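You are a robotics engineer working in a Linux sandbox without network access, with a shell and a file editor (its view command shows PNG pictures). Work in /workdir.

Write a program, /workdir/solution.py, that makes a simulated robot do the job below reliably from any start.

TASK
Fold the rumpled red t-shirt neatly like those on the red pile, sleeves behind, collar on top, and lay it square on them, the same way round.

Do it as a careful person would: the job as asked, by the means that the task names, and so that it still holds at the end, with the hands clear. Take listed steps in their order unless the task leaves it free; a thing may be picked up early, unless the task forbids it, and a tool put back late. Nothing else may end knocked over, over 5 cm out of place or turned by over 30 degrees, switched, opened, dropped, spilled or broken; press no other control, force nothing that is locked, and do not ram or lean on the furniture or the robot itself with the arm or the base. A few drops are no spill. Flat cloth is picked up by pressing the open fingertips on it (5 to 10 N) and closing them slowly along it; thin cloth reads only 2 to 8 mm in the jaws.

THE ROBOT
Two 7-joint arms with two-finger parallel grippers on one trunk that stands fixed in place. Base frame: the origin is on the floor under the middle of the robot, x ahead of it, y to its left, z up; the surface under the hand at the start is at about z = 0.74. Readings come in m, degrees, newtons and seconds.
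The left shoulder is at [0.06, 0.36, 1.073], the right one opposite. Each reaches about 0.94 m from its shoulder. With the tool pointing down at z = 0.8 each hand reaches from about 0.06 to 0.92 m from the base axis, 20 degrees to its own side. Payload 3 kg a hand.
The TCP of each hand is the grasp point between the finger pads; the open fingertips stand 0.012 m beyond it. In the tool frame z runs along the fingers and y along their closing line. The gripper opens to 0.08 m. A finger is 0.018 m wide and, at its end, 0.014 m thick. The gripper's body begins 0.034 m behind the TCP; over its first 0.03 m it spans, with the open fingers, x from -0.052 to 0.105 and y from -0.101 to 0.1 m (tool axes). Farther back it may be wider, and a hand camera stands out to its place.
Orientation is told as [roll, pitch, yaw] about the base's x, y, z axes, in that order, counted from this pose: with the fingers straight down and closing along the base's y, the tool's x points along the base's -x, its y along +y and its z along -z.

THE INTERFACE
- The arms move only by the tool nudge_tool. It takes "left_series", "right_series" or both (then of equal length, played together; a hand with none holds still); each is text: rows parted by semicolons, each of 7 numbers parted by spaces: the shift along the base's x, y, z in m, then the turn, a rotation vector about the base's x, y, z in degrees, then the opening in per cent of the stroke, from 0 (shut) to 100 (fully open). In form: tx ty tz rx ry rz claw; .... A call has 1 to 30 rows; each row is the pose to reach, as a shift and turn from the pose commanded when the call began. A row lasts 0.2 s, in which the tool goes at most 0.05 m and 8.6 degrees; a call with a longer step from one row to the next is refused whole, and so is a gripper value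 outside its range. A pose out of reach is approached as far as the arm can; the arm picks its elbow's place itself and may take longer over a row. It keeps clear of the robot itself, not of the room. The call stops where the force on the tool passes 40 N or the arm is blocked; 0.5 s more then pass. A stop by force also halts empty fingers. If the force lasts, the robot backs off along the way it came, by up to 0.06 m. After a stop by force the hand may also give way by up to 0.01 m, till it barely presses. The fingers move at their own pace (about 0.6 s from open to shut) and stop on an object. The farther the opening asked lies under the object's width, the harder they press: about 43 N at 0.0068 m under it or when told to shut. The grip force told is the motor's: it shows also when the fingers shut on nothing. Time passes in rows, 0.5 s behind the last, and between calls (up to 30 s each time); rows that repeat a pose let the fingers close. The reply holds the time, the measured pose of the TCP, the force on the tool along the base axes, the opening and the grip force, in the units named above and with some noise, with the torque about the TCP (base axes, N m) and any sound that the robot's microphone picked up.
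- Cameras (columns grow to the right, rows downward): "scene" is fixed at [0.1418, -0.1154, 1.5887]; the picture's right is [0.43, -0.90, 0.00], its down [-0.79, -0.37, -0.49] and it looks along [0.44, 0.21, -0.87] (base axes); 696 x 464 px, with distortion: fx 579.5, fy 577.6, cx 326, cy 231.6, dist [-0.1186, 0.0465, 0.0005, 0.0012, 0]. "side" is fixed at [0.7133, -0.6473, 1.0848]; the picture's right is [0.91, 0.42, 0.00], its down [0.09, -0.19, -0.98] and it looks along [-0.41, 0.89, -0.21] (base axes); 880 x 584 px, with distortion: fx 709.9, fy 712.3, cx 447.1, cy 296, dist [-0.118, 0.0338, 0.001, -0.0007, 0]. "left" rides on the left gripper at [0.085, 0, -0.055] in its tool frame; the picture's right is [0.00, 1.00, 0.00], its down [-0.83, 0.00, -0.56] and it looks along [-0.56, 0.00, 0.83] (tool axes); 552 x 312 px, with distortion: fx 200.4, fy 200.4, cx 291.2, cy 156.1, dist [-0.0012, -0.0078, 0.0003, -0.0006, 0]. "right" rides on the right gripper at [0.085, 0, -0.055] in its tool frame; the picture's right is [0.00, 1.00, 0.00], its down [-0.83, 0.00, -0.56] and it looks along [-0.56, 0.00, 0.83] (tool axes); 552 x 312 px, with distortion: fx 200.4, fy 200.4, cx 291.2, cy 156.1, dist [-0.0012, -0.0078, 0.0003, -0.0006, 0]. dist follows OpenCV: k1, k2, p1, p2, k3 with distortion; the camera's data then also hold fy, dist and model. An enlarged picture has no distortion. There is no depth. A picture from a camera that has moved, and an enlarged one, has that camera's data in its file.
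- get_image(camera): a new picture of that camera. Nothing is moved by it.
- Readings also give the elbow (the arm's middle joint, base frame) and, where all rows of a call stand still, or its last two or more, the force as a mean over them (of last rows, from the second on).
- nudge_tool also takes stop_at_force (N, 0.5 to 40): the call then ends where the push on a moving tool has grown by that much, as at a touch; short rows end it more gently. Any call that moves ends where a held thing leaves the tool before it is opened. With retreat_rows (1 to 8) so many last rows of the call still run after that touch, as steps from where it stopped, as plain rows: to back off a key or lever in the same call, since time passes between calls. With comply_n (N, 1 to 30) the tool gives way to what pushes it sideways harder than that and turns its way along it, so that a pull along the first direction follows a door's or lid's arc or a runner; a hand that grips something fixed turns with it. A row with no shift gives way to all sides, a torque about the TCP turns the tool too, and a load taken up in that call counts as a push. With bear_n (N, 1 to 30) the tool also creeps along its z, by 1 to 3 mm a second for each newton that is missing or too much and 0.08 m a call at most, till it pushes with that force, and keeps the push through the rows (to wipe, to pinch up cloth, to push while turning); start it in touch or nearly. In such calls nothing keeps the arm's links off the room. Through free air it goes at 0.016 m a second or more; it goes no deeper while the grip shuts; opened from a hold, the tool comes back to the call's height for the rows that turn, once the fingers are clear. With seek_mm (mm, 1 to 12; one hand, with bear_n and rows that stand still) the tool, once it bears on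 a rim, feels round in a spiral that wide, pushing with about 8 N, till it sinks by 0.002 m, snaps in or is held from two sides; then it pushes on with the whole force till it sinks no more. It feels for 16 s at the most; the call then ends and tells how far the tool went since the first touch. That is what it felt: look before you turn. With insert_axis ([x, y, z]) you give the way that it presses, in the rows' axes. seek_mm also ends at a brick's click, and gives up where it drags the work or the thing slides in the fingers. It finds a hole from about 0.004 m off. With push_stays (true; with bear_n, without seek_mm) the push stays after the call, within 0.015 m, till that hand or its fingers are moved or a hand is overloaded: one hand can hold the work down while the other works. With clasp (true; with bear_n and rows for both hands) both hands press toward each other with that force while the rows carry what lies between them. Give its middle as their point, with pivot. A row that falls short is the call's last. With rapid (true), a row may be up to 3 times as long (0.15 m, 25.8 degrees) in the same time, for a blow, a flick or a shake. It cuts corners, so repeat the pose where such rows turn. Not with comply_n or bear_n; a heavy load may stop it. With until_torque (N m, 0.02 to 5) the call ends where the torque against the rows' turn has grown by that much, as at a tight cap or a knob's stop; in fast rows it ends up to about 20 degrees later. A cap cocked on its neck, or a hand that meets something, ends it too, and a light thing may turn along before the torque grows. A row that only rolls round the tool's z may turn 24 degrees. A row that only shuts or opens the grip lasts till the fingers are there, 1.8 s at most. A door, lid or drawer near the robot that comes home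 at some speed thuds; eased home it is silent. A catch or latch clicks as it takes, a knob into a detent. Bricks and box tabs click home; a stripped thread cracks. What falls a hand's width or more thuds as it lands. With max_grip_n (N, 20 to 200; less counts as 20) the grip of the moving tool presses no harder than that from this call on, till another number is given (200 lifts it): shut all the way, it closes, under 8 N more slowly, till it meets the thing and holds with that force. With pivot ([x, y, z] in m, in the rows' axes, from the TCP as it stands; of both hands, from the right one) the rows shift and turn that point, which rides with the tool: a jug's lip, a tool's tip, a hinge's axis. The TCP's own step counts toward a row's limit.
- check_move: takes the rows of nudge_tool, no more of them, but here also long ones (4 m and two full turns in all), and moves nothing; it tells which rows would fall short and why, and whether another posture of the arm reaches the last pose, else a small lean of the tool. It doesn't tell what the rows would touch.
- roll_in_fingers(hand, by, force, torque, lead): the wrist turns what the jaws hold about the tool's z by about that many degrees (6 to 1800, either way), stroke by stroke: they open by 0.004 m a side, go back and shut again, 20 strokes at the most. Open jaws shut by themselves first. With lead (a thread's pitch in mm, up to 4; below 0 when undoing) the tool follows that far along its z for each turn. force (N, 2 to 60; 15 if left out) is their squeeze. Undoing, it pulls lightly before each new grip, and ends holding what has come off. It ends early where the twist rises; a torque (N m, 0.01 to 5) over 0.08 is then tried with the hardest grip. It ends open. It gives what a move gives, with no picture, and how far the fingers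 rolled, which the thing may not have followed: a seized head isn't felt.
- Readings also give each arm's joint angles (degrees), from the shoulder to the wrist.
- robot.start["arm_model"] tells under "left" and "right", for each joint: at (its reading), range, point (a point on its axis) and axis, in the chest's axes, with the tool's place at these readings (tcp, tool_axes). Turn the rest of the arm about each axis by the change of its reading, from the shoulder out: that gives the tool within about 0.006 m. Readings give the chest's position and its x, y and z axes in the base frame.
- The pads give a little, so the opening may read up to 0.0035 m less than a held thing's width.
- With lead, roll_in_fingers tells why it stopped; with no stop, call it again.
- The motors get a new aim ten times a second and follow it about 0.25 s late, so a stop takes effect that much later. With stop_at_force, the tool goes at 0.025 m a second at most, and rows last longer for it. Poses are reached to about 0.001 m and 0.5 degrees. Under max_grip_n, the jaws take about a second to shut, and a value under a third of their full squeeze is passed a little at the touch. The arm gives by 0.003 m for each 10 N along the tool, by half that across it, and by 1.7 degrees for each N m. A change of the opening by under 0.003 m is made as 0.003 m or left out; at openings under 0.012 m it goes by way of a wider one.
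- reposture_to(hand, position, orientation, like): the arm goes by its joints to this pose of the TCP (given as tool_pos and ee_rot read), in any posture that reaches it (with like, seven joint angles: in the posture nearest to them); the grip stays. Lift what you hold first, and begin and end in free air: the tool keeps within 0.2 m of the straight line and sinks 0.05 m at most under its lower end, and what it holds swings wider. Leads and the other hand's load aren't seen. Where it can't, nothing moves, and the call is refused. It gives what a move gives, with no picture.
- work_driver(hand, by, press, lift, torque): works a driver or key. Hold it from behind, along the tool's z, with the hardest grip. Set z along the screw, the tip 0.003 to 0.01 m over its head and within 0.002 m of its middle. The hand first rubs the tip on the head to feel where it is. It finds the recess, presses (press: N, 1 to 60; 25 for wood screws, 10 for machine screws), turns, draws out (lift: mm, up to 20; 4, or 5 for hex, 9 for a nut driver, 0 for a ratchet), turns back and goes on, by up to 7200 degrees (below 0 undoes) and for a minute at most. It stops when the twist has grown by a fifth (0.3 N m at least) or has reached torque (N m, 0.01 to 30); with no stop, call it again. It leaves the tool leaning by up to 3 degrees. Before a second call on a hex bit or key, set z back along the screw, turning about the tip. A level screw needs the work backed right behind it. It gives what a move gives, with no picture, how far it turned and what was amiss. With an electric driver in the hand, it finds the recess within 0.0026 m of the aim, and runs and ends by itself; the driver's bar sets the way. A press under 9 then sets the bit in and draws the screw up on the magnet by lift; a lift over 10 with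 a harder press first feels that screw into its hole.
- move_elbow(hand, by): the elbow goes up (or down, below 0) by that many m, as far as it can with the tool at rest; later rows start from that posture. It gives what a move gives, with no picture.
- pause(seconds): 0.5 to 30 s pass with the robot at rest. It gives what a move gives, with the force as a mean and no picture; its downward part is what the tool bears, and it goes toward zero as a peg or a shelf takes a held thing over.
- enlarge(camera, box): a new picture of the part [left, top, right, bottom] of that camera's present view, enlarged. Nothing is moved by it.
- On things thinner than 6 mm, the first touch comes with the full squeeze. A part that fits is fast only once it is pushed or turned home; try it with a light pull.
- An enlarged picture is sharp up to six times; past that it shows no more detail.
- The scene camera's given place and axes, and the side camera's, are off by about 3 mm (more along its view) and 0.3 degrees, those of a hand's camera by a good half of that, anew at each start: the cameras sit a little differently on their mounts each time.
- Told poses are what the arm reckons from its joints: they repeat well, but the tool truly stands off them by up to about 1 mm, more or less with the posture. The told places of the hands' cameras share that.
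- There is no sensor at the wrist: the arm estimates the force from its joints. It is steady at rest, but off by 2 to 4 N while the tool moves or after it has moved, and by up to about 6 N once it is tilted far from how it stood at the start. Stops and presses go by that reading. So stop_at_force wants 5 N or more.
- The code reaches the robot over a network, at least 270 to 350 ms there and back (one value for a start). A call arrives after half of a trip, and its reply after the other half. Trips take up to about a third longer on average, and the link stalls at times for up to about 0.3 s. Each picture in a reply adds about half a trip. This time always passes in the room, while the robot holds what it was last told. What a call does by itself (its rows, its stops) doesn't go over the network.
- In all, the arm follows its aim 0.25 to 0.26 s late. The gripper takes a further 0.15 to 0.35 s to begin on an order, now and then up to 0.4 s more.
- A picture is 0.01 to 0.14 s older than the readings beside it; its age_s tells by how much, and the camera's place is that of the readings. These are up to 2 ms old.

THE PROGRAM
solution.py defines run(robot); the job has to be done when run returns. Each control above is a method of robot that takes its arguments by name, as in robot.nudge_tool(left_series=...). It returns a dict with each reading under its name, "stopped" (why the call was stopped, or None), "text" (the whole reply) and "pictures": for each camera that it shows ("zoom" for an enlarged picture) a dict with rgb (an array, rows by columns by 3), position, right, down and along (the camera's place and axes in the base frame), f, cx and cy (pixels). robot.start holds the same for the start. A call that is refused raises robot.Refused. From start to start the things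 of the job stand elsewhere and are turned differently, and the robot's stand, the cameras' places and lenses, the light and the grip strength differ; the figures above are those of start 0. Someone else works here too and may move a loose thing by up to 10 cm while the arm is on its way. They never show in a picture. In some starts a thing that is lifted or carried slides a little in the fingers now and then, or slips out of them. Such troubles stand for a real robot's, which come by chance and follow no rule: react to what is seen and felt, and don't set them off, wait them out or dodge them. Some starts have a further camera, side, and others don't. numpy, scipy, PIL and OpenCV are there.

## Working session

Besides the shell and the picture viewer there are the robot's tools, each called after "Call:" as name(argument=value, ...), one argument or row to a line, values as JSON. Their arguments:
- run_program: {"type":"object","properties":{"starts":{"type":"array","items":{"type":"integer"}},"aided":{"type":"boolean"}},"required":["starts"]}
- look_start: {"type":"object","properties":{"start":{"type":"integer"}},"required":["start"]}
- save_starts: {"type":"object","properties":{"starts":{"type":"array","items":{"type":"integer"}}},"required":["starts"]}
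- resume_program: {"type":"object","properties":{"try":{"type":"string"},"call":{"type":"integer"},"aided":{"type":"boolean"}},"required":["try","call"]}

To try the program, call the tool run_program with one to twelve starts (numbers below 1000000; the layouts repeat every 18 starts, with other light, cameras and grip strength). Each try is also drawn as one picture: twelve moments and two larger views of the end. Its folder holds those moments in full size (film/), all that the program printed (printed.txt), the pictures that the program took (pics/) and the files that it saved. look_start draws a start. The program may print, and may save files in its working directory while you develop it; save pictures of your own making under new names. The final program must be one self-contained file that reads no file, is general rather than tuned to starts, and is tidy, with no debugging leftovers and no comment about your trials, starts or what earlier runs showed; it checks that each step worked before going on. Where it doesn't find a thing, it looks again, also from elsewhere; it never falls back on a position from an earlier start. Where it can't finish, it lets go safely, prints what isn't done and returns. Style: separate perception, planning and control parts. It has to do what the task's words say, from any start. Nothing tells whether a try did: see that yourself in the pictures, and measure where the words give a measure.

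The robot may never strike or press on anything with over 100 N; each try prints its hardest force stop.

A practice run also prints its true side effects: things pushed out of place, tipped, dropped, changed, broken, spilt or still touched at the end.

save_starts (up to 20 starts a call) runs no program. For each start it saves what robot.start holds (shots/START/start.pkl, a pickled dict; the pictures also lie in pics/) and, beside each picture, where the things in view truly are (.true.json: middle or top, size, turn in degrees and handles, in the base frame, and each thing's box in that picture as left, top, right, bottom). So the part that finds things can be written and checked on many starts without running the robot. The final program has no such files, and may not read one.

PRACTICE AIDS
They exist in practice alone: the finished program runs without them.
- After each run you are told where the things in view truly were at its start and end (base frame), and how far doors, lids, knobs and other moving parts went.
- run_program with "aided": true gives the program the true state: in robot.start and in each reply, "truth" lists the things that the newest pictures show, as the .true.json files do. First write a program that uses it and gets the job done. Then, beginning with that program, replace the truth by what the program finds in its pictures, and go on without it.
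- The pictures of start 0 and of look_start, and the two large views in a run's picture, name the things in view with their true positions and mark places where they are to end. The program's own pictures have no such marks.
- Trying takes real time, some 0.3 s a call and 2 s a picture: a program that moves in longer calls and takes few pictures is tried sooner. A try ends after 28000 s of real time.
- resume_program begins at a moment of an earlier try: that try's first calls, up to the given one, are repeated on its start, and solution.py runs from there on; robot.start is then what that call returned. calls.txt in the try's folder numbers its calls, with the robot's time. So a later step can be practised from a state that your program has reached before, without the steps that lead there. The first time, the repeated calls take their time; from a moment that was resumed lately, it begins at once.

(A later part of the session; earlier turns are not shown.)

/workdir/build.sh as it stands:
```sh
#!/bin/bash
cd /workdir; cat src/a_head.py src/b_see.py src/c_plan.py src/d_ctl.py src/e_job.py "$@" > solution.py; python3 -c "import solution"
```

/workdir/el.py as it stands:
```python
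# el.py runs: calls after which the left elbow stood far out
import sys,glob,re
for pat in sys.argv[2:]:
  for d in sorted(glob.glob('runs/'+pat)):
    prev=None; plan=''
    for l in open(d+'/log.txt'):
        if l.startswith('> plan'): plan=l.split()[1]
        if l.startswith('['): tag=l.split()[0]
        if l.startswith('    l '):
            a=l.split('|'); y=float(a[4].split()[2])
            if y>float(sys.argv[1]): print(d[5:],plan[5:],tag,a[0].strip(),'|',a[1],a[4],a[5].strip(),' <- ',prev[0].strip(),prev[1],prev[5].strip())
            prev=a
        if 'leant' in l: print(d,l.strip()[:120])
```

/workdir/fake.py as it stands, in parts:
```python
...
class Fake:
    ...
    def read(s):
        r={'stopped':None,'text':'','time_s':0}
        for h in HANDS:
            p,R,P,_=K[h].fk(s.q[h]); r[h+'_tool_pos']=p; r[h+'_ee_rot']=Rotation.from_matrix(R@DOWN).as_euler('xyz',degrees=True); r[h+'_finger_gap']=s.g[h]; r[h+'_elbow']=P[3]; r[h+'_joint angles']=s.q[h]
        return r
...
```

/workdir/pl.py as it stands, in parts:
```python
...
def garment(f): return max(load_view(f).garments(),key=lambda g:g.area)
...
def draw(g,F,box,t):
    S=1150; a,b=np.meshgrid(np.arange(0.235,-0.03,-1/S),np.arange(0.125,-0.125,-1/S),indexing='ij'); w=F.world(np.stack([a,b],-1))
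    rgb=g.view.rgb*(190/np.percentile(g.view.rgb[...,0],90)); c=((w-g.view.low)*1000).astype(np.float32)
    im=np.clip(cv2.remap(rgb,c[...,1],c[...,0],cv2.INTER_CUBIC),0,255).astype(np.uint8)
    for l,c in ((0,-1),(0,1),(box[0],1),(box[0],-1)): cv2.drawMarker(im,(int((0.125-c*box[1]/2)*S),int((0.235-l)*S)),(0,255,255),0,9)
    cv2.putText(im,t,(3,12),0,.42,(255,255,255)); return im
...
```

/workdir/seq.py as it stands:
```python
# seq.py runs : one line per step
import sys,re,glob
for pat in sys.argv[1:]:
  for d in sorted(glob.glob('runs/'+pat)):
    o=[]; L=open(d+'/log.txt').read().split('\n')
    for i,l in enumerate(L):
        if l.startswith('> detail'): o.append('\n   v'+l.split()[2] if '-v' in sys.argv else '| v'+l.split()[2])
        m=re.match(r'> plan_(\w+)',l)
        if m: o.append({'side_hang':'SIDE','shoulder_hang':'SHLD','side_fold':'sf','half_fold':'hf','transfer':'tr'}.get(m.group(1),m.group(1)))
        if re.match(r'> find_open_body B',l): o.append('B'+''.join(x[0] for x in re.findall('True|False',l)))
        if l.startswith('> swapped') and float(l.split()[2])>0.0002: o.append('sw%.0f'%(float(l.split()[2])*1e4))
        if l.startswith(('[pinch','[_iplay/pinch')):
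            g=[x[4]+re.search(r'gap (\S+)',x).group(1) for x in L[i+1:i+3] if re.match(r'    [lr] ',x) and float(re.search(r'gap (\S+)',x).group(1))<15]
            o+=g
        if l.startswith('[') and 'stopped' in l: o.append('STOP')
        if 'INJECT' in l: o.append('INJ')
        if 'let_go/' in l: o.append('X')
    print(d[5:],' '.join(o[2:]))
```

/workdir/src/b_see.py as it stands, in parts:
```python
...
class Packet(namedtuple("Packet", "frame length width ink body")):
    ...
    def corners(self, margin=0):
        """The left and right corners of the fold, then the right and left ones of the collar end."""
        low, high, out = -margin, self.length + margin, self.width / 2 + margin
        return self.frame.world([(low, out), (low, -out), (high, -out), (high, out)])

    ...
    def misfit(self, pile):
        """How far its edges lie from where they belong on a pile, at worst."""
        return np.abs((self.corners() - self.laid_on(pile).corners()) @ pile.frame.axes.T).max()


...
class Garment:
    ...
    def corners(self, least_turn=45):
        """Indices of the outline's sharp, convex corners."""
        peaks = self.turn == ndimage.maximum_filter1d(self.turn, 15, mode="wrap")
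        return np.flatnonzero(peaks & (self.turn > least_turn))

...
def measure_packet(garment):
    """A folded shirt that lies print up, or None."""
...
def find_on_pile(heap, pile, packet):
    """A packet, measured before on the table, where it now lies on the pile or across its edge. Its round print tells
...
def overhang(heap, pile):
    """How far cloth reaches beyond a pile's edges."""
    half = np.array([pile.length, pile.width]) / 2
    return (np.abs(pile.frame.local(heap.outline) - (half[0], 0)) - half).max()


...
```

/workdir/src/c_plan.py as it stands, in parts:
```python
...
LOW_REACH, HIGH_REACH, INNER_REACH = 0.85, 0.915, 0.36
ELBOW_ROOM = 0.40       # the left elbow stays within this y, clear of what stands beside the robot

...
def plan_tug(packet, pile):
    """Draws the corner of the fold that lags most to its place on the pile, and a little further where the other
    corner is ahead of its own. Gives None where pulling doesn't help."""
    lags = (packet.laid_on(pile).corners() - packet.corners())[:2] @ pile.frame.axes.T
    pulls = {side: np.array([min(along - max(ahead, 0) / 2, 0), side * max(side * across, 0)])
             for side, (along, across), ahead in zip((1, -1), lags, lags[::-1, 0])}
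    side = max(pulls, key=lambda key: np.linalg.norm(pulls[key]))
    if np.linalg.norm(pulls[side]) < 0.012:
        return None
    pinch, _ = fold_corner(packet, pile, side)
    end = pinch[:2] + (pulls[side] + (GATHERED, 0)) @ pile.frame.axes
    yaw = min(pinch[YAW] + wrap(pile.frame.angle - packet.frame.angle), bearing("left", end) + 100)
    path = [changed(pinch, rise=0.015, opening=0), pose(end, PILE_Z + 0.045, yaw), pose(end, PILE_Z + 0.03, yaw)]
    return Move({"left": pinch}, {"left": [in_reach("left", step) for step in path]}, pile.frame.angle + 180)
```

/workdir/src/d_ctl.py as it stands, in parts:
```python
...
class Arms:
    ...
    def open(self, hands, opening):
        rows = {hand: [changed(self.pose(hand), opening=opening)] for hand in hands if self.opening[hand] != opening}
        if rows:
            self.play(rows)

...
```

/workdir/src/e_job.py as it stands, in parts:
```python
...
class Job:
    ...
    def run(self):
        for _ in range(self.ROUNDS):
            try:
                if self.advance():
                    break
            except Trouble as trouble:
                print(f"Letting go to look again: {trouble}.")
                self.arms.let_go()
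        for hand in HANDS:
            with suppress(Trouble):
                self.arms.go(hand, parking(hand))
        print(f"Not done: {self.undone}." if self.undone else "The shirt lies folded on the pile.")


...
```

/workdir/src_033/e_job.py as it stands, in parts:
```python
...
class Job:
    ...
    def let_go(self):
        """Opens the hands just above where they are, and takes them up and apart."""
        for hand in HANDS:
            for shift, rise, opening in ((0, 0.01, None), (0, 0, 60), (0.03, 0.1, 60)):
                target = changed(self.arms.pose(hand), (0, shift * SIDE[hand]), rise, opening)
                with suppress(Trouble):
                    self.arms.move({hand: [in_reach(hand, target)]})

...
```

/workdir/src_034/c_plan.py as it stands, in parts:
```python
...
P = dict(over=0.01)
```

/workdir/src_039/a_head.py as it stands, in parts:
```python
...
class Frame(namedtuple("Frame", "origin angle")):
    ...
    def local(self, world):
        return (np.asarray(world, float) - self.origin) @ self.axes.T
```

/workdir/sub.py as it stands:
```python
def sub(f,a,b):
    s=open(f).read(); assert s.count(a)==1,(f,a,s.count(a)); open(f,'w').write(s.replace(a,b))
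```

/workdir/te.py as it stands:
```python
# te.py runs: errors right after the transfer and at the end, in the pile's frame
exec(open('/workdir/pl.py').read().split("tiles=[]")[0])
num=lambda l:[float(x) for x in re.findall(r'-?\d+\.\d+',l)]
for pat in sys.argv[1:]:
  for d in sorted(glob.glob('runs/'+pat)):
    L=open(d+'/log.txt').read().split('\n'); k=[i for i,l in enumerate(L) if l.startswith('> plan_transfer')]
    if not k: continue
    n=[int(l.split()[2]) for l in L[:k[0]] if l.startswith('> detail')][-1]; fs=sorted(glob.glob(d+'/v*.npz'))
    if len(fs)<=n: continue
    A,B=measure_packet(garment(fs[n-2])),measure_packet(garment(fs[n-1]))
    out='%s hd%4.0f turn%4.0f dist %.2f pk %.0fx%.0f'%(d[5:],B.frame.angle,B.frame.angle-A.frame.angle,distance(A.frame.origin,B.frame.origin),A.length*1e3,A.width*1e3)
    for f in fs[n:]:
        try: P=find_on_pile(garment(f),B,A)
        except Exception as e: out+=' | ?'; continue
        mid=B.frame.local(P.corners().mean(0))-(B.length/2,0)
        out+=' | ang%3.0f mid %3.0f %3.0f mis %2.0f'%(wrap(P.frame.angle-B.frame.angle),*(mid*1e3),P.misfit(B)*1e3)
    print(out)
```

Call:
resume_program(
  try="039_start361",
  call=115,
)

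```text
start 361: the program ran to its end; ended at 449 s after 120 calls; force stops 0; side effects: none; picture: runs/041_start361/film.png
truly, at the start (base frame, m): red t-shirt middle [0.604, 0.049, 0.756], its own corners (two of the hem, then the upper outer ends) [[0.549, -0.022, 0.742], [0.738, -0.031, 0.752], [0.688, 0.061, 0.749], [0.591, 0.16, 0.741]], the middle of its top edge [0.698, 0.033, 0.747], 36% lying open; folded red t-shirt middle [0.585, 0.383, 0.77], turned -72.0 degrees; folded red t-shirt middle [0.588, 0.394, 0.75], turned -74.0 degrees; red clamp bar middle [0.522, -0.447, 0.758], turned 0.0 degrees; bar rest middle [0.522, -0.475, 0.746], turned -90.0 degrees; cork strip middle [0.522, -0.503, 0.755], turned 0.0 degrees
truly, at the end (base frame, m): red t-shirt middle [0.56, 0.022, 0.753], its own corners (two of the hem, then the upper outer ends) [[0.558, 0.036, 0.742], [0.417, -0.054, 0.741], [0.385, -0.056, 0.752], [0.763, 0.14, 0.753]], the middle of its top edge [0.545, 0.087, 0.753], 44% lying open; folded red t-shirt middle [0.586, 0.389, 0.77], turned -73.0 degrees; red clamp bar middle [0.522, -0.447, 0.758], turned 0.0 degrees; folded red t-shirt middle [0.588, 0.395, 0.75], turned -75.0 degrees
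Letting go to look again: the left arm finds no way: it found no way there; nothing moved.
Letting go to look again: the shirt shows no corners to lift it by.
Letting go to look again: a move was stopped: stopped in row 5 (right hand): the held thing left the tool; the commanded pose is now the measured one.
Letting go to look again: the left arm finds no way: it found no way there; nothing moved.
Not done: the shirt doesn't lie flat and isn't folded.
```

Call:
resume_program(
  try="039_start376",
  call=138,
)

```text
start 376: the program ran to its end; ended at 327 s after 32 calls; force stops 0; side effects: none; picture: runs/042_start376/film.png
truly, at the start (base frame, m): red t-shirt middle [0.576, 0.01, 0.756], its own corners (two of the hem, then the upper outer ends) [[0.51, -0.049, 0.742], [0.693, -0.093, 0.752], [0.66, 0.007, 0.749], [0.584, 0.122, 0.741]], the middle of its top edge [0.666, -0.022, 0.747], 36% lying open; folded red t-shirt middle [0.462, 0.214, 0.77], turned -79.0 degrees; folded red t-shirt middle [0.466, 0.223, 0.75], turned -82.0 degrees; red clamp bar middle [0.522, -0.497, 0.758], turned 0.0 degrees; bar rest middle [0.522, -0.525, 0.746], turned -90.0 degrees; cork strip middle [0.522, -0.553, 0.755], turned 0.0 degrees
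truly, at the end (base frame, m): red t-shirt middle [0.443, 0.215, 0.793], its own corners (two of the hem, then the upper outer ends) [[0.527, 0.233, 0.792], [0.532, 0.178, 0.791], [0.455, 0.233, 0.799], [0.419, 0.269, 0.796]], the middle of its top edge [0.532, 0.235, 0.794], 29% lying open; folded red t-shirt middle [0.459, 0.214, 0.77], turned -79.0 degrees; folded red t-shirt middle [0.466, 0.223, 0.75], turned -82.0 degrees
The shirt lies folded on the pile.
```

```bash
cd /workdir; python3 seq.py '040_*' '041_*' '042_*'; python3 el.py 0.39 '040_*' '041_*' | cut -c1-200; grep -E "^> (detail|measure_p|find_on|plan_)" runs/041_start361/log.txt | cut -c1-130 | head -12; grep -E "^> (find_on|plan_)|^    l " runs/042_start376/log.txt | cut -c1-150; python3 vv.py 6 0.6 '041_start361:1-6' '042_start376:1-3'
```

```text
040_start366 SIDE SIDE l2.4 r2.4 | v3 SIDE l2.6 r3.0 | v4 BTT SHLD l2.2 r2.3
041_start361 SIDE l2.9 r3.0 | v3 SIDE X | v4 SIDE SIDE SIDE | v5 SIDE l2.2 r3.2 | v6 SIDE l2.4 r2.4 | v7 SIDE l2.2 r4.5 STOP X X | v8 SIDE X
042_start376 l2.7 | v2 tug l6.3 | v3 tug
040_start366 side_hang [hang_and_lay] l 0.454 0.181 1.111 |  -92 2 -0   el 0.03 0.40 1.40  q 35 -23 -9 137 -5 64 -63  <-  l 0.462 0.116 1.062  -74 5 0  q 35 -15 -3 137 -5 53 -38
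040_start366 side_hang [hang_and_lay] l 0.443 0.245 1.160 |  -110 0 0   el 0.00 0.43 1.39  q 37 -30 -17 134 -9 75 -85  <-  l 0.454 0.181 1.111  -92 2 -0  q 35 -23 -9 137 -5 64 -63
> detail 1 G((0.580 0.382) a0.027 p28.4)
> detail 2 G((0.593 -0.069) a0.033 p7.8)
> measure_packet P[F[(0.519 -0.015) -37.5] 0.1845 0.1811 (0.008 -0.032 0.008 -0.031 0.007 -0.030 0.007 -0.030) (0.009 -0.084 0.007
> plan_side_hang M[{l:(0.707 -0.061 0.758 -127.433 -6.078 -7.941 42.000), r:(0.608 -0.177 0.758 66.551 5.969 13.761 42.000)} {l:l[
> detail 3 G((0.707 0.022) a0.037 p0.0)
> measure_packet None
> plan_side_hang M[{l:(0.781 0.143 0.758 -166.158 -7.282 -1.794 42.000), r:(0.773 -0.011 0.758 172.517 4.957 -0.651 42.000)} {l:l[
> detail 4 G((0.707 0.022) a0.037 p0.0)
> measure_packet None
> plan_side_hang M[{l:(0.799 0.105 0.758 -95.928 -1.033 -9.947 42.000), r:(0.758 -0.079 0.758 44.347 7.151 6.990 42.000)} {l:l[(0.
> plan_side_hang M[{l:(0.799 0.105 0.758 -95.928 -1.033 -9.947 42.000), r:(0.758 -0.075 0.758 122.157 -5.322 8.466 42.000)} {l:l[(
> plan_side_hang M[{l:(0.781 0.143 0.758 -166.305 0.000 -0.000 42.000), r:(0.758 -0.075 0.758 122.157 -0.000 0.000 42.000)} {l:l[(
    l 0.463 0.157 1.115 | -90 -0 15 | F -1 2 1 | gap 80.0 | el 0.05 0.33 1.40 | q 11 -15 19 127 -8 75 -58
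> find_on_pile P[F[(0.370 0.194) 5.4] 0.1769 0.1820 (0.020 -0.029 0.019 -0.029 0.016 -0.026 0.015 -0.025) (0.005 -0.090 0.002 -0.087 0.010 -0.090 0.00
> plan_tug M[{l:(0.374 0.270 0.807 -39.602 6.848 8.277 42.000)} {l:l[(0.374 0.270 0.822 -39.602 -2.404 0.687 0.000) (0.377 0.274 0.825 -33.602 -2.412 
    l 0.464 0.244 0.897 | -40 7 8 | F 2 1 2 | gap 80.0 | el 0.12 0.34 1.39 | q 24 -4 -8 154 -23 27 -3
    l 0.464 0.245 0.897 | -40 7 8 | F 2 1 2 | gap 33.5 | el 0.12 0.34 1.39 | q 24 -4 -8 154 -23 27 -3
    l 0.373 0.271 0.807 | -39 7 8 | F 3 1 2 | gap 33.5 | el 0.17 0.34 1.38 | q 20 5 -12 165 -60 10 29
    l 0.375 0.271 0.800 | -39 7 8 | F 0 0 7 | gap 2.7 | el 0.18 0.34 1.38 | q 21 7 -13 164 -64 8 32
    l 0.377 0.274 0.809 | -34 -0 0 | F 2 -0 3 | gap 2.7 | el 0.16 0.34 1.38 | q 12 4 3 168 -2 9 -17
    l 0.462 0.240 0.898 | -34 -7 2 | F 1 -0 2 | gap 35.7 | el 0.13 0.34 1.39 | q 12 -1 4 148 0 41 -17
    l 0.466 0.147 1.115 | -90 0 15 | F 3 0 1 | gap 35.7 | el 0.05 0.32 1.40 | q 3 -14 28 125 -7 75 -59
    l 0.467 0.147 1.115 | -90 0 15 | F 3 0 1 | gap 80.0 | el 0.05 0.32 1.40 | q 3 -14 28 125 -7 75 -59
> find_on_pile P[F[(0.362 0.203) 0.3984] 0.1769 0.1820 (0.020 -0.029 0.019 -0.029 0.016 -0.026 0.015 -0.025) (0.005 -0.090 0.002 -0.087 0.010 -0.090 0
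> plan_tug M[{l:(0.373 0.279 0.807 -44.602 5.763 9.404 42.000)} {l:l[(0.373 0.279 0.822 -44.602 -2.420 0.627 0.000) (0.367 0.278 0.825 -33.602 -4.831 
    l 0.466 0.255 0.897 | -45 6 10 | F 2 1 1 | gap 80.0 | el 0.12 0.34 1.39 | q 20 -3 -4 154 -24 29 -8
    l 0.466 0.255 0.897 | -45 6 10 | F 2 0 1 | gap 33.5 | el 0.12 0.34 1.39 | q 20 -3 -4 154 -23 29 -8
    l 0.373 0.278 0.808 | -44 6 9 | F 2 -1 2 | gap 33.5 | el 0.16 0.34 1.38 | q 16 4 -8 165 -59 11 21
    l 0.374 0.280 0.800 | -44 6 9 | F 3 -2 7 | gap 6.3 | el 0.18 0.34 1.38 | q 16 6 -8 164 -62 10 24
    l 0.367 0.278 0.809 | -34 -5 1 | F 0 1 0 | gap 6.0 | el 0.15 0.34 1.39 | q 9 3 6 167 -1 16 -18
    l 0.463 0.241 0.898 | -34 -10 3 | F 2 2 0 | gap 36.0 | el 0.14 0.34 1.39 | q 10 0 7 145 0 44 -18
    l 0.463 0.149 1.115 | -90 0 15 | F 0 -0 2 | gap 36.0 | el 0.05 0.32 1.40 | q 3 -15 27 126 -7 75 -58
    l 0.463 0.149 1.115 | -90 -0 15 | F 0 -0 2 | gap 79.5 | el 0.05 0.32 1.40 | q 3 -15 27 126 -7 75 -58
> find_on_pile P[F[(0.349 0.196) 13.4] 0.1769 0.1820 (0.020 -0.029 0.019 -0.029 0.016 -0.026 0.015 -0.025) (0.005 -0.090 0.002 -0.087 0.010 -0.090 0.0
> plan_tug None
    l 0.420 0.320 1.160 | -90 0 0 | F 2 -1 2 | gap 79.5 | el -0.06 0.37 1.38 | q 7 -36 -0 140 -0 76 -83
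(345, 1150, 3)
```

View /workdir/view/a.png

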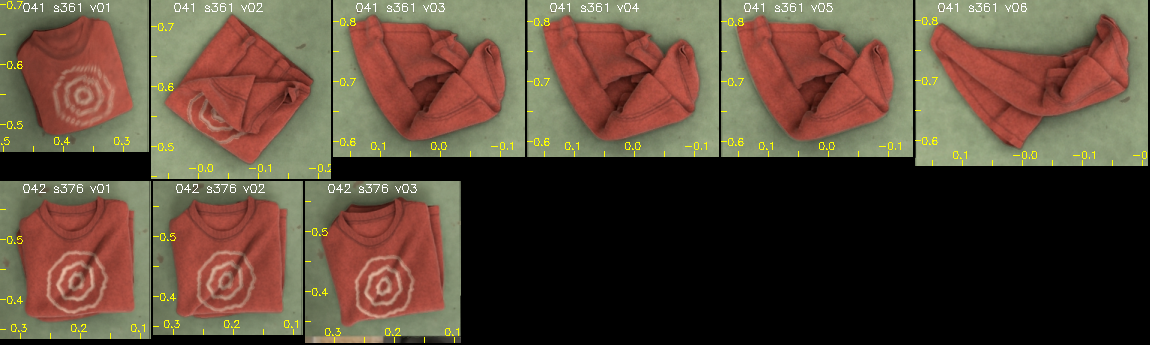

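```bash
cd /workdir && cat > /tmp/v.py <<'E'
exec(open('/workdir/pl.py').read().split("tiles=[]")[0])
A,B=measure_packet(garment('runs/039_start376/v08.npz')),measure_packet(garment('runs/039_start376/v09.npz'))
T=[]
for f in ['runs/039_start376/v10.npz']+sorted(glob.glob('runs/042_start376/v*.npz')):
    g=garment(f); P=find_on_pile(g,B,A); im=draw(g,B.frame,(B.length,B.width),f[5:])
    c=B.frame.local(P.corners()); cv2.polylines(im,[np.round(np.c_[(0.125-c[:,1])*1150,(0.235-c[:,0])*1150]).astype(np.int32)],True,(255,255,0),1); T.append(im)
    print(f,round(P.misfit(B),3),round(overhang(g,B),3))
cv2.imwrite('view/a.png',cv2.resize(np.hstack(T)[...,::-1],None,fx=1.3,fy=1.3))
E
python3 /tmp/v.py
```

```text
runs/039_start376/v10.npz 0.028 0.033
runs/042_start376/v01.npz 0.022 0.032
runs/042_start376/v02.npz 0.027 0.031
runs/042_start376/v03.npz 0.023 0.017
```

View /workdir/view/a.png

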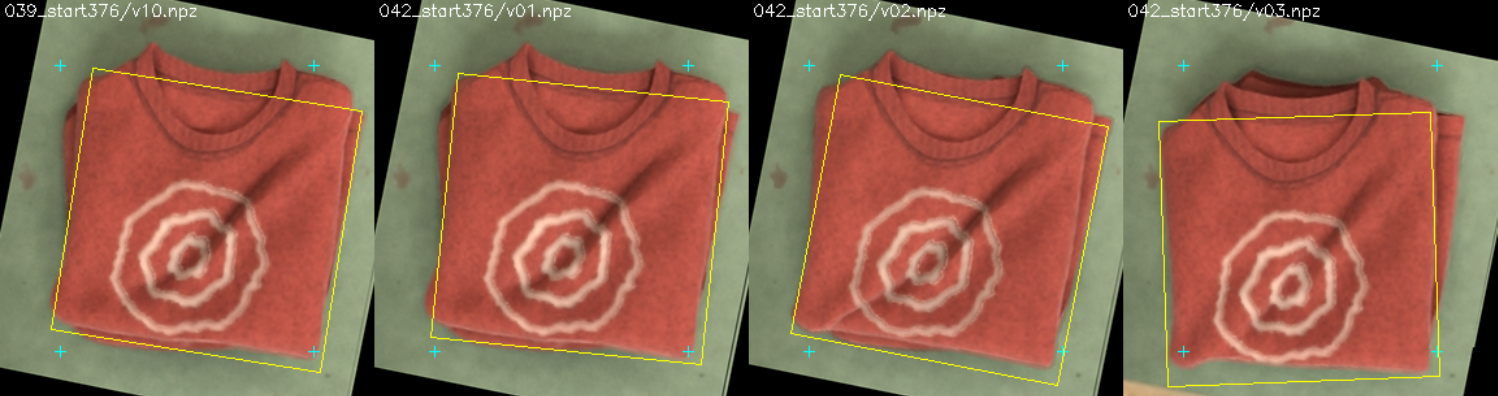

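```bash
cd /workdir && python3 el.py 0.375 '036_*' '034_*' | grep -E "hang \[(hang|carry)" | cut -c1-120 | head -5; python3 - <<'E'
from sub import sub
sub('src/c_plan.py','max(ahead, 0) / 2','max(ahead - 0.008, 0) / 2')
sub('src/c_plan.py','''a little further where the other
    corner is ahead of its own.''','''a little further where the other
    corner is well beyond its own.''')
sub('src/c_plan.py','ELBOW_ROOM = 0.40 ','ELBOW_ROOM = 0.39 ')
sub('src/e_job.py','''                self.arms.let_go()
''','''                self.arms.let_go()
            except (ValueError, IndexError, self.arms.robot.Refused) as error:
                print(f"Looking again, as the picture was of no use: {error}.")
                self.arms.let_go()
''')
E
./build.sh dev/dbg.py && timeout 200 python3 dry.py 036_start349 | tail -3 | cut -c1-150
```

```text
> plan_tug M[{l:(0.751 0.309 0.807 -63.454 9.610 4.801 42.000)} {l:l[(0.751 0.309 0.822 -63.454 9.610 4.801 0.
The shirt lies folded on the pile.
  !all     gap 0.160 HH ey 0.39 ty 0.54 err 0.000 lim 23 l7 low 0.011
Traceback (most recent call last):
  File "/workdir/el.py", line 11, in <module>
    if y>float(sys.argv[1]): print(d[5:],plan[5:],tag,a[0].strip(),'|',a[1],a[4],a[5].strip(),' <- ',prev[0].strip(),prev[1],prev[5].strip())
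                                                                                                     ~~~~^^^
TypeError: 'NoneType' object is not subscriptable
```

Call:
run_program(
  starts=[379,383,384,385,386,387,389,390,391,392,394,395],
)

```text
start 379: the program ran to its end; ended at 244 s after 119 calls; force stops 0; side effects: none; picture: runs/043_start379/film.png
truly, at the start (base frame, m): red t-shirt middle [0.604, 0.049, 0.756], its own corners (two of the hem, then the upper outer ends) [[0.549, -0.022, 0.742], [0.738, -0.031, 0.752], [0.688, 0.061, 0.749], [0.591, 0.16, 0.741]], the middle of its top edge [0.698, 0.033, 0.747], 36% lying open; folded red t-shirt middle [0.585, 0.383, 0.77], turned -72.0 degrees; folded red t-shirt middle [0.588, 0.394, 0.75], turned -74.0 degrees; red clamp bar middle [0.522, -0.447, 0.758], turned 0.0 degrees; bar rest middle [0.522, -0.475, 0.746], turned -90.0 degrees; cork strip middle [0.522, -0.503, 0.755], turned 0.0 degrees
truly, at the end (base frame, m): red t-shirt middle [0.581, 0.383, 0.792], its own corners (two of the hem, then the upper outer ends) [[0.647, 0.422, 0.789], [0.66, 0.381, 0.789], [0.585, 0.416, 0.793], [0.615, 0.359, 0.789]], the middle of its top edge [0.673, 0.423, 0.784], 28% lying open; folded red t-shirt middle [0.585, 0.383, 0.77], turned -72.0 degrees; red clamp bar middle [0.522, -0.447, 0.758], turned 0.0 degrees; folded red t-shirt middle [0.588, 0.394, 0.75], turned -74.0 degrees
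The shirt lies folded on the pile.

start 383: the program ran to its end; ended at 298 s after 155 calls; force stops 0; side effects: none; picture: runs/043_start383/film.png
truly, at the start (base frame, m): red t-shirt middle [0.579, 0.05, 0.756], its own corners (two of the hem, then the upper outer ends) [[0.513, -0.01, 0.742], [0.697, -0.051, 0.752], [0.663, 0.048, 0.749], [0.585, 0.162, 0.741]], the middle of its top edge [0.669, 0.019, 0.747], 36% lying open; folded red t-shirt middle [0.489, 0.354, 0.77], turned -112.0 degrees; red clamp bar middle [0.522, -0.447, 0.758], turned 0.0 degrees; folded red t-shirt middle [0.492, 0.356, 0.75], turned -115.0 degrees; bar rest middle [0.522, -0.475, 0.746], turned -90.0 degrees; cork strip middle [0.522, -0.503, 0.755], turned 0.0 degrees
truly, at the end (base frame, m): red t-shirt middle [0.484, 0.359, 0.793], its own corners (two of the hem, then the upper outer ends) [[0.573, 0.359, 0.79], [0.559, 0.32, 0.79], [0.506, 0.381, 0.793], [0.491, 0.306, 0.79]], the middle of its top edge [0.572, 0.329, 0.788], 26% lying open; folded red t-shirt middle [0.488, 0.356, 0.77], turned -112.0 degrees; folded red t-shirt middle [0.492, 0.357, 0.75], turned -115.0 degrees; red clamp bar middle [0.522, -0.447, 0.758], turned 0.0 degrees
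The shirt lies folded on the pile.

start 384: the program ran to its end; ended at 235 s after 119 calls; force stops 0; side effects: none; picture: runs/043_start384/film.png
truly, at the start (base frame, m): red t-shirt middle [0.509, -0.001, 0.756], its own corners (two of the hem, then the upper outer ends) [[0.451, -0.068, 0.742], [0.639, -0.089, 0.752], [0.593, 0.006, 0.749], [0.503, 0.111, 0.741]], the middle of its top edge [0.602, -0.022, 0.747], 37% lying open; folded red t-shirt middle [0.554, 0.352, 0.77], turned -59.0 degrees; folded red t-shirt middle [0.554, 0.358, 0.75], turned -61.0 degrees; red clamp bar middle [0.472, -0.447, 0.758], turned 0.0 degrees; bar rest middle [0.472, -0.475, 0.746], turned -90.0 degrees; cork strip middle [0.472, -0.503, 0.755], turned 0.0 degrees
truly, at the end (base frame, m): red t-shirt middle [0.552, 0.344, 0.794], its own corners (two of the hem, then the upper outer ends) [[0.619, 0.41, 0.79], [0.645, 0.352, 0.789], [0.552, 0.376, 0.802], [0.541, 0.328, 0.785]], the middle of its top edge [0.64, 0.384, 0.793], 27% lying open; folded red t-shirt middle [0.549, 0.353, 0.77], turned -58.0 degrees; red clamp bar middle [0.472, -0.447, 0.758], turned 0.0 degrees; folded red t-shirt middle [0.554, 0.357, 0.75], turned -61.0 degrees; bar rest middle [0.472, -0.475, 0.746], turned -90.0 degrees; cork strip middle [0.472, -0.503, 0.755], turned 0.0 degrees
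The shirt lies folded on the pile.

start 385: the program ran to its end; ended at 284 s after 135 calls; force stops 0; side effects: none; picture: runs/043_start385/film.png
truly, at the start (base frame, m): red t-shirt middle [0.682, 0.0, 0.756], its own corners (two of the hem, then the upper outer ends) [[0.611, -0.053, 0.742], [0.79, -0.113, 0.752], [0.766, -0.011, 0.749], [0.7, 0.111, 0.741]], the middle of its top edge [0.769, -0.04, 0.747], 36% lying open; red clamp bar middle [0.672, -0.447, 0.758], turned 0.0 degrees; bar rest middle [0.672, -0.475, 0.746], turned -90.0 degrees; cork strip middle [0.672, -0.503, 0.755], turned 0.0 degrees; folded red t-shirt middle [0.777, 0.394, 0.77], turned -74.0 degrees; folded red t-shirt middle [0.781, 0.405, 0.75], turned -77.0 degrees
truly, at the end (base frame, m): red t-shirt middle [0.772, 0.391, 0.794], its own corners (two of the hem, then the upper outer ends) [[0.838, 0.401, 0.786], [0.856, 0.375, 0.789], [0.81, 0.415, 0.794], [0.725, 0.425, 0.795]], the middle of its top edge [0.859, 0.431, 0.786], 28% lying open
The shirt lies folded on the pile.

start 386: the program ran to its end; ended at 264 s after 132 calls; force stops 0; side effects: none; picture: runs/043_start386/film.png
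truly, at the start (base frame, m): red t-shirt middle [0.543, 0.038, 0.756], its own corners (two of the hem, then the upper outer ends) [[0.457, 0.015, 0.742], [0.601, -0.107, 0.752], [0.617, -0.004, 0.749], [0.601, 0.134, 0.741]], the middle of its top edge [0.608, -0.032, 0.747], 37% lying open; folded red t-shirt middle [0.467, 0.285, 0.77], turned -79.0 degrees; folded red t-shirt middle [0.472, 0.295, 0.75], turned -82.0 degrees; red clamp bar middle [0.472, -0.447, 0.758], turned 0.0 degrees; bar rest middle [0.472, -0.475, 0.746], turned -90.0 degrees; cork strip middle [0.472, -0.503, 0.755], turned 0.0 degrees
truly, at the end (base frame, m): red t-shirt middle [0.455, 0.283, 0.792], its own corners (two of the hem, then the upper outer ends) [[0.541, 0.297, 0.787], [0.541, 0.263, 0.789], [0.457, 0.318, 0.798], [0.484, 0.258, 0.788]], the middle of its top edge [0.546, 0.3, 0.792], 28% lying open; folded red t-shirt middle [0.467, 0.285, 0.77], turned -79.0 degrees; folded red t-shirt middle [0.472, 0.295, 0.75], turned -82.0 degrees; red clamp bar middle [0.472, -0.447, 0.758], turned 0.0 degrees; bar rest middle [0.472, -0.475, 0.746], turned -90.0 degrees
The shirt lies folded on the pile.

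start 387: the program ran to its end; ended at 283 s after 136 calls; force stops 0; side effects: none; picture: runs/043_start387/film.png
truly, at the start (base frame, m): red t-shirt middle [0.552, 0.112, 0.756], its own corners (two of the hem, then the upper outer ends) [[0.492, 0.046, 0.742], [0.679, 0.02, 0.752], [0.637, 0.117, 0.749], [0.549, 0.224, 0.741]], the middle of its top edge [0.645, 0.088, 0.747], 36% lying open; folded red t-shirt middle [0.653, 0.429, 0.77], turned -60.0 degrees; folded red t-shirt middle [0.654, 0.436, 0.75], turned -63.0 degrees; red clamp bar middle [0.572, -0.347, 0.758], turned 0.0 degrees; bar rest middle [0.572, -0.375, 0.746], turned -90.0 degrees; cork strip middle [0.572, -0.403, 0.755], turned 0.0 degrees
truly, at the end (base frame, m): red t-shirt middle [0.654, 0.436, 0.792], its own corners (two of the hem, then the upper outer ends) [[0.707, 0.513, 0.79], [0.736, 0.446, 0.788], [0.652, 0.456, 0.793], [0.685, 0.426, 0.785]], the middle of its top edge [0.734, 0.493, 0.787], 29% lying open; red clamp bar middle [0.572, -0.347, 0.758], turned 0.0 degrees; cork strip middle [0.572, -0.403, 0.755], turned 0.0 degrees; bar rest middle [0.572, -0.375, 0.746], turned -90.0 degrees
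The shirt lies folded on the pile.

start 389: the program ran to its end; ended at 334 s after 174 calls; force stops 0; side effects: none; picture: runs/043_start389/film.png
truly, at the start (base frame, m): red t-shirt middle [0.505, 0.039, 0.756], its own corners (two of the hem, then the upper outer ends) [[0.441, -0.023, 0.742], [0.626, -0.06, 0.752], [0.589, 0.039, 0.749], [0.508, 0.151, 0.741]], the middle of its top edge [0.596, 0.01, 0.747], 37% lying open; folded red t-shirt middle [0.489, 0.362, 0.77], turned -101.0 degrees; red clamp bar middle [0.472, -0.497, 0.758], turned 0.0 degrees; folded red t-shirt middle [0.493, 0.365, 0.75], turned -103.0 degrees; bar rest middle [0.472, -0.525, 0.746], turned -90.0 degrees; cork strip middle [0.472, -0.553, 0.755], turned 0.0 degrees
truly, at the end (base frame, m): red t-shirt middle [0.476, 0.366, 0.794], its own corners (two of the hem, then the upper outer ends) [[0.552, 0.371, 0.796], [0.531, 0.315, 0.789], [0.51, 0.395, 0.802], [0.472, 0.393, 0.795]], the middle of its top edge [0.578, 0.359, 0.787], 27% lying open; folded red t-shirt middle [0.485, 0.365, 0.77], turned -101.0 degrees; folded red t-shirt middle [0.493, 0.366, 0.75], turned -103.0 degrees; red clamp bar middle [0.472, -0.497, 0.758], turned 0.0 degrees
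Letting go to look again: a move was stopped: stopped in row 4 (left hand): the held thing left the tool; the commanded pose is now the measured one.
The shirt lies folded on the pile.

start 390: the program ran to its end; ended at 228 s after 121 calls; force stops 0; side effects: none; picture: runs/043_start390/film.png
truly, at the start (base frame, m): red t-shirt middle [0.516, 0.021, 0.756], its own corners (two of the hem, then the upper outer ends) [[0.434, -0.015, 0.742], [0.595, -0.114, 0.752], [0.595, -0.009, 0.749], [0.559, 0.124, 0.741]], the middle of its top edge [0.591, -0.038, 0.747], 36% lying open; folded red t-shirt middle [0.458, 0.425, 0.77], turned -95.0 degrees; red clamp bar middle [0.472, -0.397, 0.758], turned 0.0 degrees; folded red t-shirt middle [0.464, 0.429, 0.75], turned -97.0 degrees; bar rest middle [0.472, -0.425, 0.746], turned -90.0 degrees; cork strip middle [0.472, -0.453, 0.755], turned 0.0 degrees
truly, at the end (base frame, m): red t-shirt middle [0.446, 0.424, 0.793], its own corners (two of the hem, then the upper outer ends) [[0.53, 0.45, 0.797], [0.524, 0.387, 0.793], [0.459, 0.458, 0.794], [0.456, 0.404, 0.786]], the middle of its top edge [0.539, 0.404, 0.787], 27% lying open; folded red t-shirt middle [0.458, 0.425, 0.77], turned -95.0 degrees; red clamp bar middle [0.472, -0.397, 0.758], turned 0.0 degrees; folded red t-shirt middle [0.464, 0.429, 0.75], turned -97.0 degrees; cork strip middle [0.472, -0.453, 0.755], turned 0.0 degrees; bar rest middle [0.472, -0.425, 0.746], turned -90.0 degrees
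The shirt lies folded on the pile.

start 391: the program ran to its end; ended at 233 s after 119 calls; force stops 0; side effects: none; picture: runs/043_start391/film.png
truly, at the start (base frame, m): red t-shirt middle [0.604, -0.023, 0.756], its own corners (two of the hem, then the upper outer ends) [[0.527, -0.066, 0.742], [0.696, -0.149, 0.752], [0.686, -0.045, 0.749], [0.636, 0.084, 0.741]], the middle of its top edge [0.685, -0.074, 0.747], 36% lying open; folded red t-shirt middle [0.567, 0.385, 0.77], turned -63.0 degrees; folded red t-shirt middle [0.569, 0.393, 0.75], turned -65.0 degrees; red clamp bar middle [0.522, -0.447, 0.758], turned 0.0 degrees; bar rest middle [0.522, -0.475, 0.746], turned -90.0 degrees; cork strip middle [0.522, -0.503, 0.755], turned 0.0 degrees
truly, at the end (base frame, m): red t-shirt middle [0.564, 0.387, 0.792], its own corners (two of the hem, then the upper outer ends) [[0.635, 0.452, 0.788], [0.655, 0.411, 0.79], [0.549, 0.419, 0.801], [0.601, 0.363, 0.79]], the middle of its top edge [0.643, 0.431, 0.79], 27% lying open; folded red t-shirt middle [0.563, 0.386, 0.77], turned -62.0 degrees; red clamp bar middle [0.522, -0.447, 0.758], turned 0.0 degrees; folded red t-shirt middle [0.569, 0.393, 0.75], turned -65.0 degrees
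The shirt lies folded on the pile.

start 392: the program ran to its end; ended at 274 s after 136 calls; force stops 0; side effects: none; picture: runs/043_start392/film.png
truly, at the start (base frame, m): red t-shirt middle [0.569, 0.0, 0.756], its own corners (two of the hem, then the upper outer ends) [[0.499, -0.053, 0.742], [0.678, -0.112, 0.752], [0.653, -0.01, 0.749], [0.586, 0.111, 0.741]], the middle of its top edge [0.656, -0.039, 0.747], 36% lying open; folded red t-shirt middle [0.457, 0.339, 0.77], turned -83.0 degrees; folded red t-shirt middle [0.463, 0.347, 0.75], turned -85.0 degrees; red clamp bar middle [0.522, -0.497, 0.758], turned 0.0 degrees; bar rest middle [0.522, -0.525, 0.746], turned -90.0 degrees; cork strip middle [0.522, -0.553, 0.755], turned 0.0 degrees
truly, at the end (base frame, m): red t-shirt middle [0.459, 0.341, 0.793], its own corners (two of the hem, then the upper outer ends) [[0.523, 0.395, 0.788], [0.543, 0.334, 0.792], [0.461, 0.364, 0.8], [0.471, 0.336, 0.786]], the middle of its top edge [0.559, 0.36, 0.785], 29% lying open; folded red t-shirt middle [0.457, 0.339, 0.77], turned -83.0 degrees; folded red t-shirt middle [0.463, 0.347, 0.75], turned -85.0 degrees
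The shirt lies folded on the pile.

start 394: the program ran to its end; ended at 235 s after 119 calls; force stops 0; side effects: none; picture: runs/043_start394/film.png
truly, at the start (base frame, m): red t-shirt middle [0.576, 0.01, 0.756], its own corners (two of the hem, then the upper outer ends) [[0.51, -0.049, 0.742], [0.693, -0.093, 0.752], [0.66, 0.007, 0.749], [0.584, 0.122, 0.741]], the middle of its top edge [0.666, -0.022, 0.747], 36% lying open; folded red t-shirt middle [0.462, 0.214, 0.77], turned -79.0 degrees; folded red t-shirt middle [0.466, 0.223, 0.75], turned -82.0 degrees; red clamp bar middle [0.522, -0.497, 0.758], turned 0.0 degrees; bar rest middle [0.522, -0.525, 0.746], turned -90.0 degrees; cork strip middle [0.522, -0.553, 0.755], turned 0.0 degrees
truly, at the end (base frame, m): red t-shirt middle [0.455, 0.211, 0.793], its own corners (two of the hem, then the upper outer ends) [[0.521, 0.259, 0.798], [0.546, 0.181, 0.79], [0.463, 0.222, 0.794], [0.449, 0.244, 0.791]], the middle of its top edge [0.548, 0.228, 0.786], 29% lying open; folded red t-shirt middle [0.457, 0.215, 0.77], turned -78.0 degrees; folded red t-shirt middle [0.462, 0.224, 0.75], turned -80.0 degrees
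The shirt lies folded on the pile.

start 395: the program ran to its end; ended at 239 s after 121 calls; force stops 0; side effects: none; picture: runs/043_start395/film.png
truly, at the start (base frame, m): red t-shirt middle [0.584, 0.048, 0.756], its own corners (two of the hem, then the upper outer ends) [[0.504, 0.008, 0.741], [0.669, -0.083, 0.752], [0.664, 0.022, 0.749], [0.621, 0.153, 0.741]], the middle of its top edge [0.662, -0.007, 0.747], 36% lying open; folded red t-shirt middle [0.519, 0.302, 0.77], turned -110.0 degrees; folded red t-shirt middle [0.522, 0.305, 0.75], turned -113.0 degrees; red clamp bar middle [0.572, -0.447, 0.758], turned 0.0 degrees; bar rest middle [0.572, -0.475, 0.746], turned -90.0 degrees; cork strip middle [0.572, -0.503, 0.755], turned 0.0 degrees
truly, at the end (base frame, m): red t-shirt middle [0.511, 0.3, 0.793], its own corners (two of the hem, then the upper outer ends) [[0.595, 0.303, 0.787], [0.573, 0.231, 0.792], [0.525, 0.312, 0.796], [0.514, 0.272, 0.787]], the middle of its top edge [0.601, 0.252, 0.786], 28% lying open; folded red t-shirt middle [0.519, 0.303, 0.77], turned -110.0 degrees; folded red t-shirt middle [0.522, 0.305, 0.75], turned -113.0 degrees; red clamp bar middle [0.572, -0.447, 0.758], turned 0.0 degrees
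The shirt lies folded on the pile.
```

```bash
cd /workdir; python3 seq.py '043_*'; python3 te.py '043_*'; sed -i 's/if y>float(sys.argv\[1\])/if prev and y>float(sys.argv[1])/' el.py; python3 el.py 0.385 '043_*' | cut -c1-130 | head; grep -h "!!" runs/043*/log.txt | cut -c1-150 | sort | uniq -c; python3 pl.py -p '043_*' | cut -d'|' -f2
```

```text
043_start379 SIDE l2.7 r2.5 | v3 SHLD l2.5 r2.7 | v4 BTT sf l2.5 r2.2 | v5 sf l2.0 r2.7 | v6 hf l7.7 r6.5 | v7 | v8 tr l6.7 | v9
043_start383 SIDE l2.2 r2.5 | v3 SHLD l2.3 r2.2 | v4 BFF SIDE l2.7 r2.7 | v5 BTT SHLD l2.3 r2.3 | v6 BTT sf l2.0 r2.3 | v7 sf l2.2 r2.5 | v8 hf l2.7 r2.0 | v9 | v10 tr l5.4 | v11
043_start384 SIDE l2.0 r2.6 | v3 SHLD l2.4 r2.4 | v4 BTT sf l2.9 r2.4 | v5 sf l2.4 r2.4 | v6 hf l3.1 r3.1 | v7 | v8 tr l6.0 | v9
043_start385 SIDE l2.3 r2.3 | v3 SHLD l2.3 r2.3 | v4 BTT sf l2.0 r2.3 | v5 sf l2.7 r2.3 | v6 hf l2.3 r6.2 | v7 | v8 tr l6.2 | v9 tug l3.5 | v10
043_start386 SIDE l2.1 r2.9 | v3 SHLD l2.7 r2.3 | v4 BTT sf l2.5 r2.7 | v5 sf l2.5 r2.9 | v6 hf l2.9 r2.1 | v7 | v8 tr l6.5 | v9 tug l3.8 | v10
043_start387 SIDE l2.4 r6.3 | v3 SHLD l2.4 r3.2 | v4 BTF SHLD l2.4 r3.2 | v5 BTT sf l2.4 r3.2 | v6 sf l2.1 r1.8 | v7 hf l3.5 r3.5 | v8 | v9 tr l6.3 | v10 tug
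043_start389 SIDE l2.2 r3.0 | v3 SHLD l2.6 r2.6 | v4 BTF SHLD l3.3 r2.6 | v5 BTF SHLD l2.6 r2.6 | v6 BTF sf l2.2 r2.2 | v7 sf l3.0 r3.7 | v8 hf l7.4 r7.4 STOP X X | v9 hf l4.4 r4.4 | v10 | v11 tr l8.1 | v12
043_start390 SIDE l1.9 r2.2 | v3 SHLD l2.2 r2.2 | v4 BTT sf l2.2 r3.0 | v5 sf l2.2 r2.6 | v6 hf l2.2 r2.2 | v7 | v8 tr l6.3 | v9
043_start391 SIDE l2.4 r2.6 | v3 SHLD l2.6 r2.4 | v4 BTT sf l2.4 r2.4 | v5 sf l3.1 r2.4 | v6 hf l2.9 r2.0 | v7 | v8 tr l6.6 | v9
043_start392 SIDE l1.8 r5.7 | v3 SHLD l2.4 r2.4 | v4 BTF SHLD l2.4 r2.4 | v5 BTT sf l2.4 r2.7 | v6 sf l2.4 r2.4 | v7 hf l3.0 r3.3 | v8 | v9 tr l4.8 | v10
043_start394 SIDE l2.5 r2.5 | v3 SHLD l2.5 r2.5 | v4 BTT sf l2.5 r2.5 | v5 sf l1.9 r2.5 | v6 hf l3.1 r6.2 | v7 | v8 tr l6.2 | v9
043_start395 SIDE l2.2 r3.6 | v3 SHLD l2.4 r2.2 | v4 BTT sf l2.2 r2.4 | v5 sf l1.9 r2.4 | v6 hf l2.4 r3.4 | v7 | v8 tr l6.0 | v9
043_start379 hd  18 turn  66 dist 0.36 pk 191x178 | ang  4 mid  -1   5 mis 12
043_start383 hd -23 turn  27 dist 0.46 pk 191x171 | ang  1 mid  -2   3 mis  5
043_start384 hd  31 turn  76 dist 0.35 pk 190x171 | ang -5 mid  -3  -7 mis 15
043_start385 hd  16 turn  45 dist 0.44 pk 166x173 | ang  8 mid  -8  10 mis 22 | ang  6 mid -17   2 mis 15
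043_start386 hd  10 turn  61 dist 0.39 pk 175x176 | ang -8 mid  -9  -5 mis 18 | ang -1 mid -19   8 mis 15
043_start387 hd  29 turn  74 dist 0.36 pk 184x183 | ang  6 mid  -1   8 mis 18
043_start389 hd -12 turn  38 dist 0.44 pk 200x162 | ang  1 mid  -5   4 mis  6
043_start390 hd  -5 turn  44 dist 0.45 pk 191x180 | ang -2 mid  -5   1 mis  8
043_start391 hd  27 turn  77 dist 0.35 pk 187x171 | ang  3 mid   1   6 mis 11
043_start392 hd   7 turn  55 dist 0.40 pk 178x184 | ang  5 mid   3   6 mis 17
043_start394 hd  10 turn  56 dist 0.34 pk 190x190 | ang  4 mid  -3   2 mis 10
043_start395 hd -21 turn  24 dist 0.42 pk 179x186 | ang -1 mid  -6  -4 mis  5
043_start389 transfer [release/carry_out] l 0.468 0.459 0.896 |  78 -0 -0   el 0.12 0.39 1.39  q 21 -3 -35 152 -4 31 67  <-  l 0.4
043_start390 transfer [release/carry_out] l 0.442 0.536 0.898 |  85 -0 -0   el 0.11 0.40 1.39  q 15 -4 -41 152 -5 31 64  <-  l 0.4
 L   5  10 R   4  -3 fold   3 top  14
 L  -3   4 R  -1  -5 fold   3 top   3
 L  -2   1 R  -0  11 fold   1 top   2
 L  -1  11 R   6  10 fold   4 top   2
 L   5   8 R   2   8 fold   7 top  -4
 L   7  23 R   4   1 fold   1 top  18
 L   2   1 R  -2   2 fold   7 top   3
 L   4  -3 R   4   4 fold   4 top  -2
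 L   1   7 R   1  -6 fold   1 top   8
 L   5  15 R  11  -2 fold   1 top  16
 L   7  12 R  13   7 fold   4 top   6
 L   4  -0 R  12  10 fold   2 top  10
```

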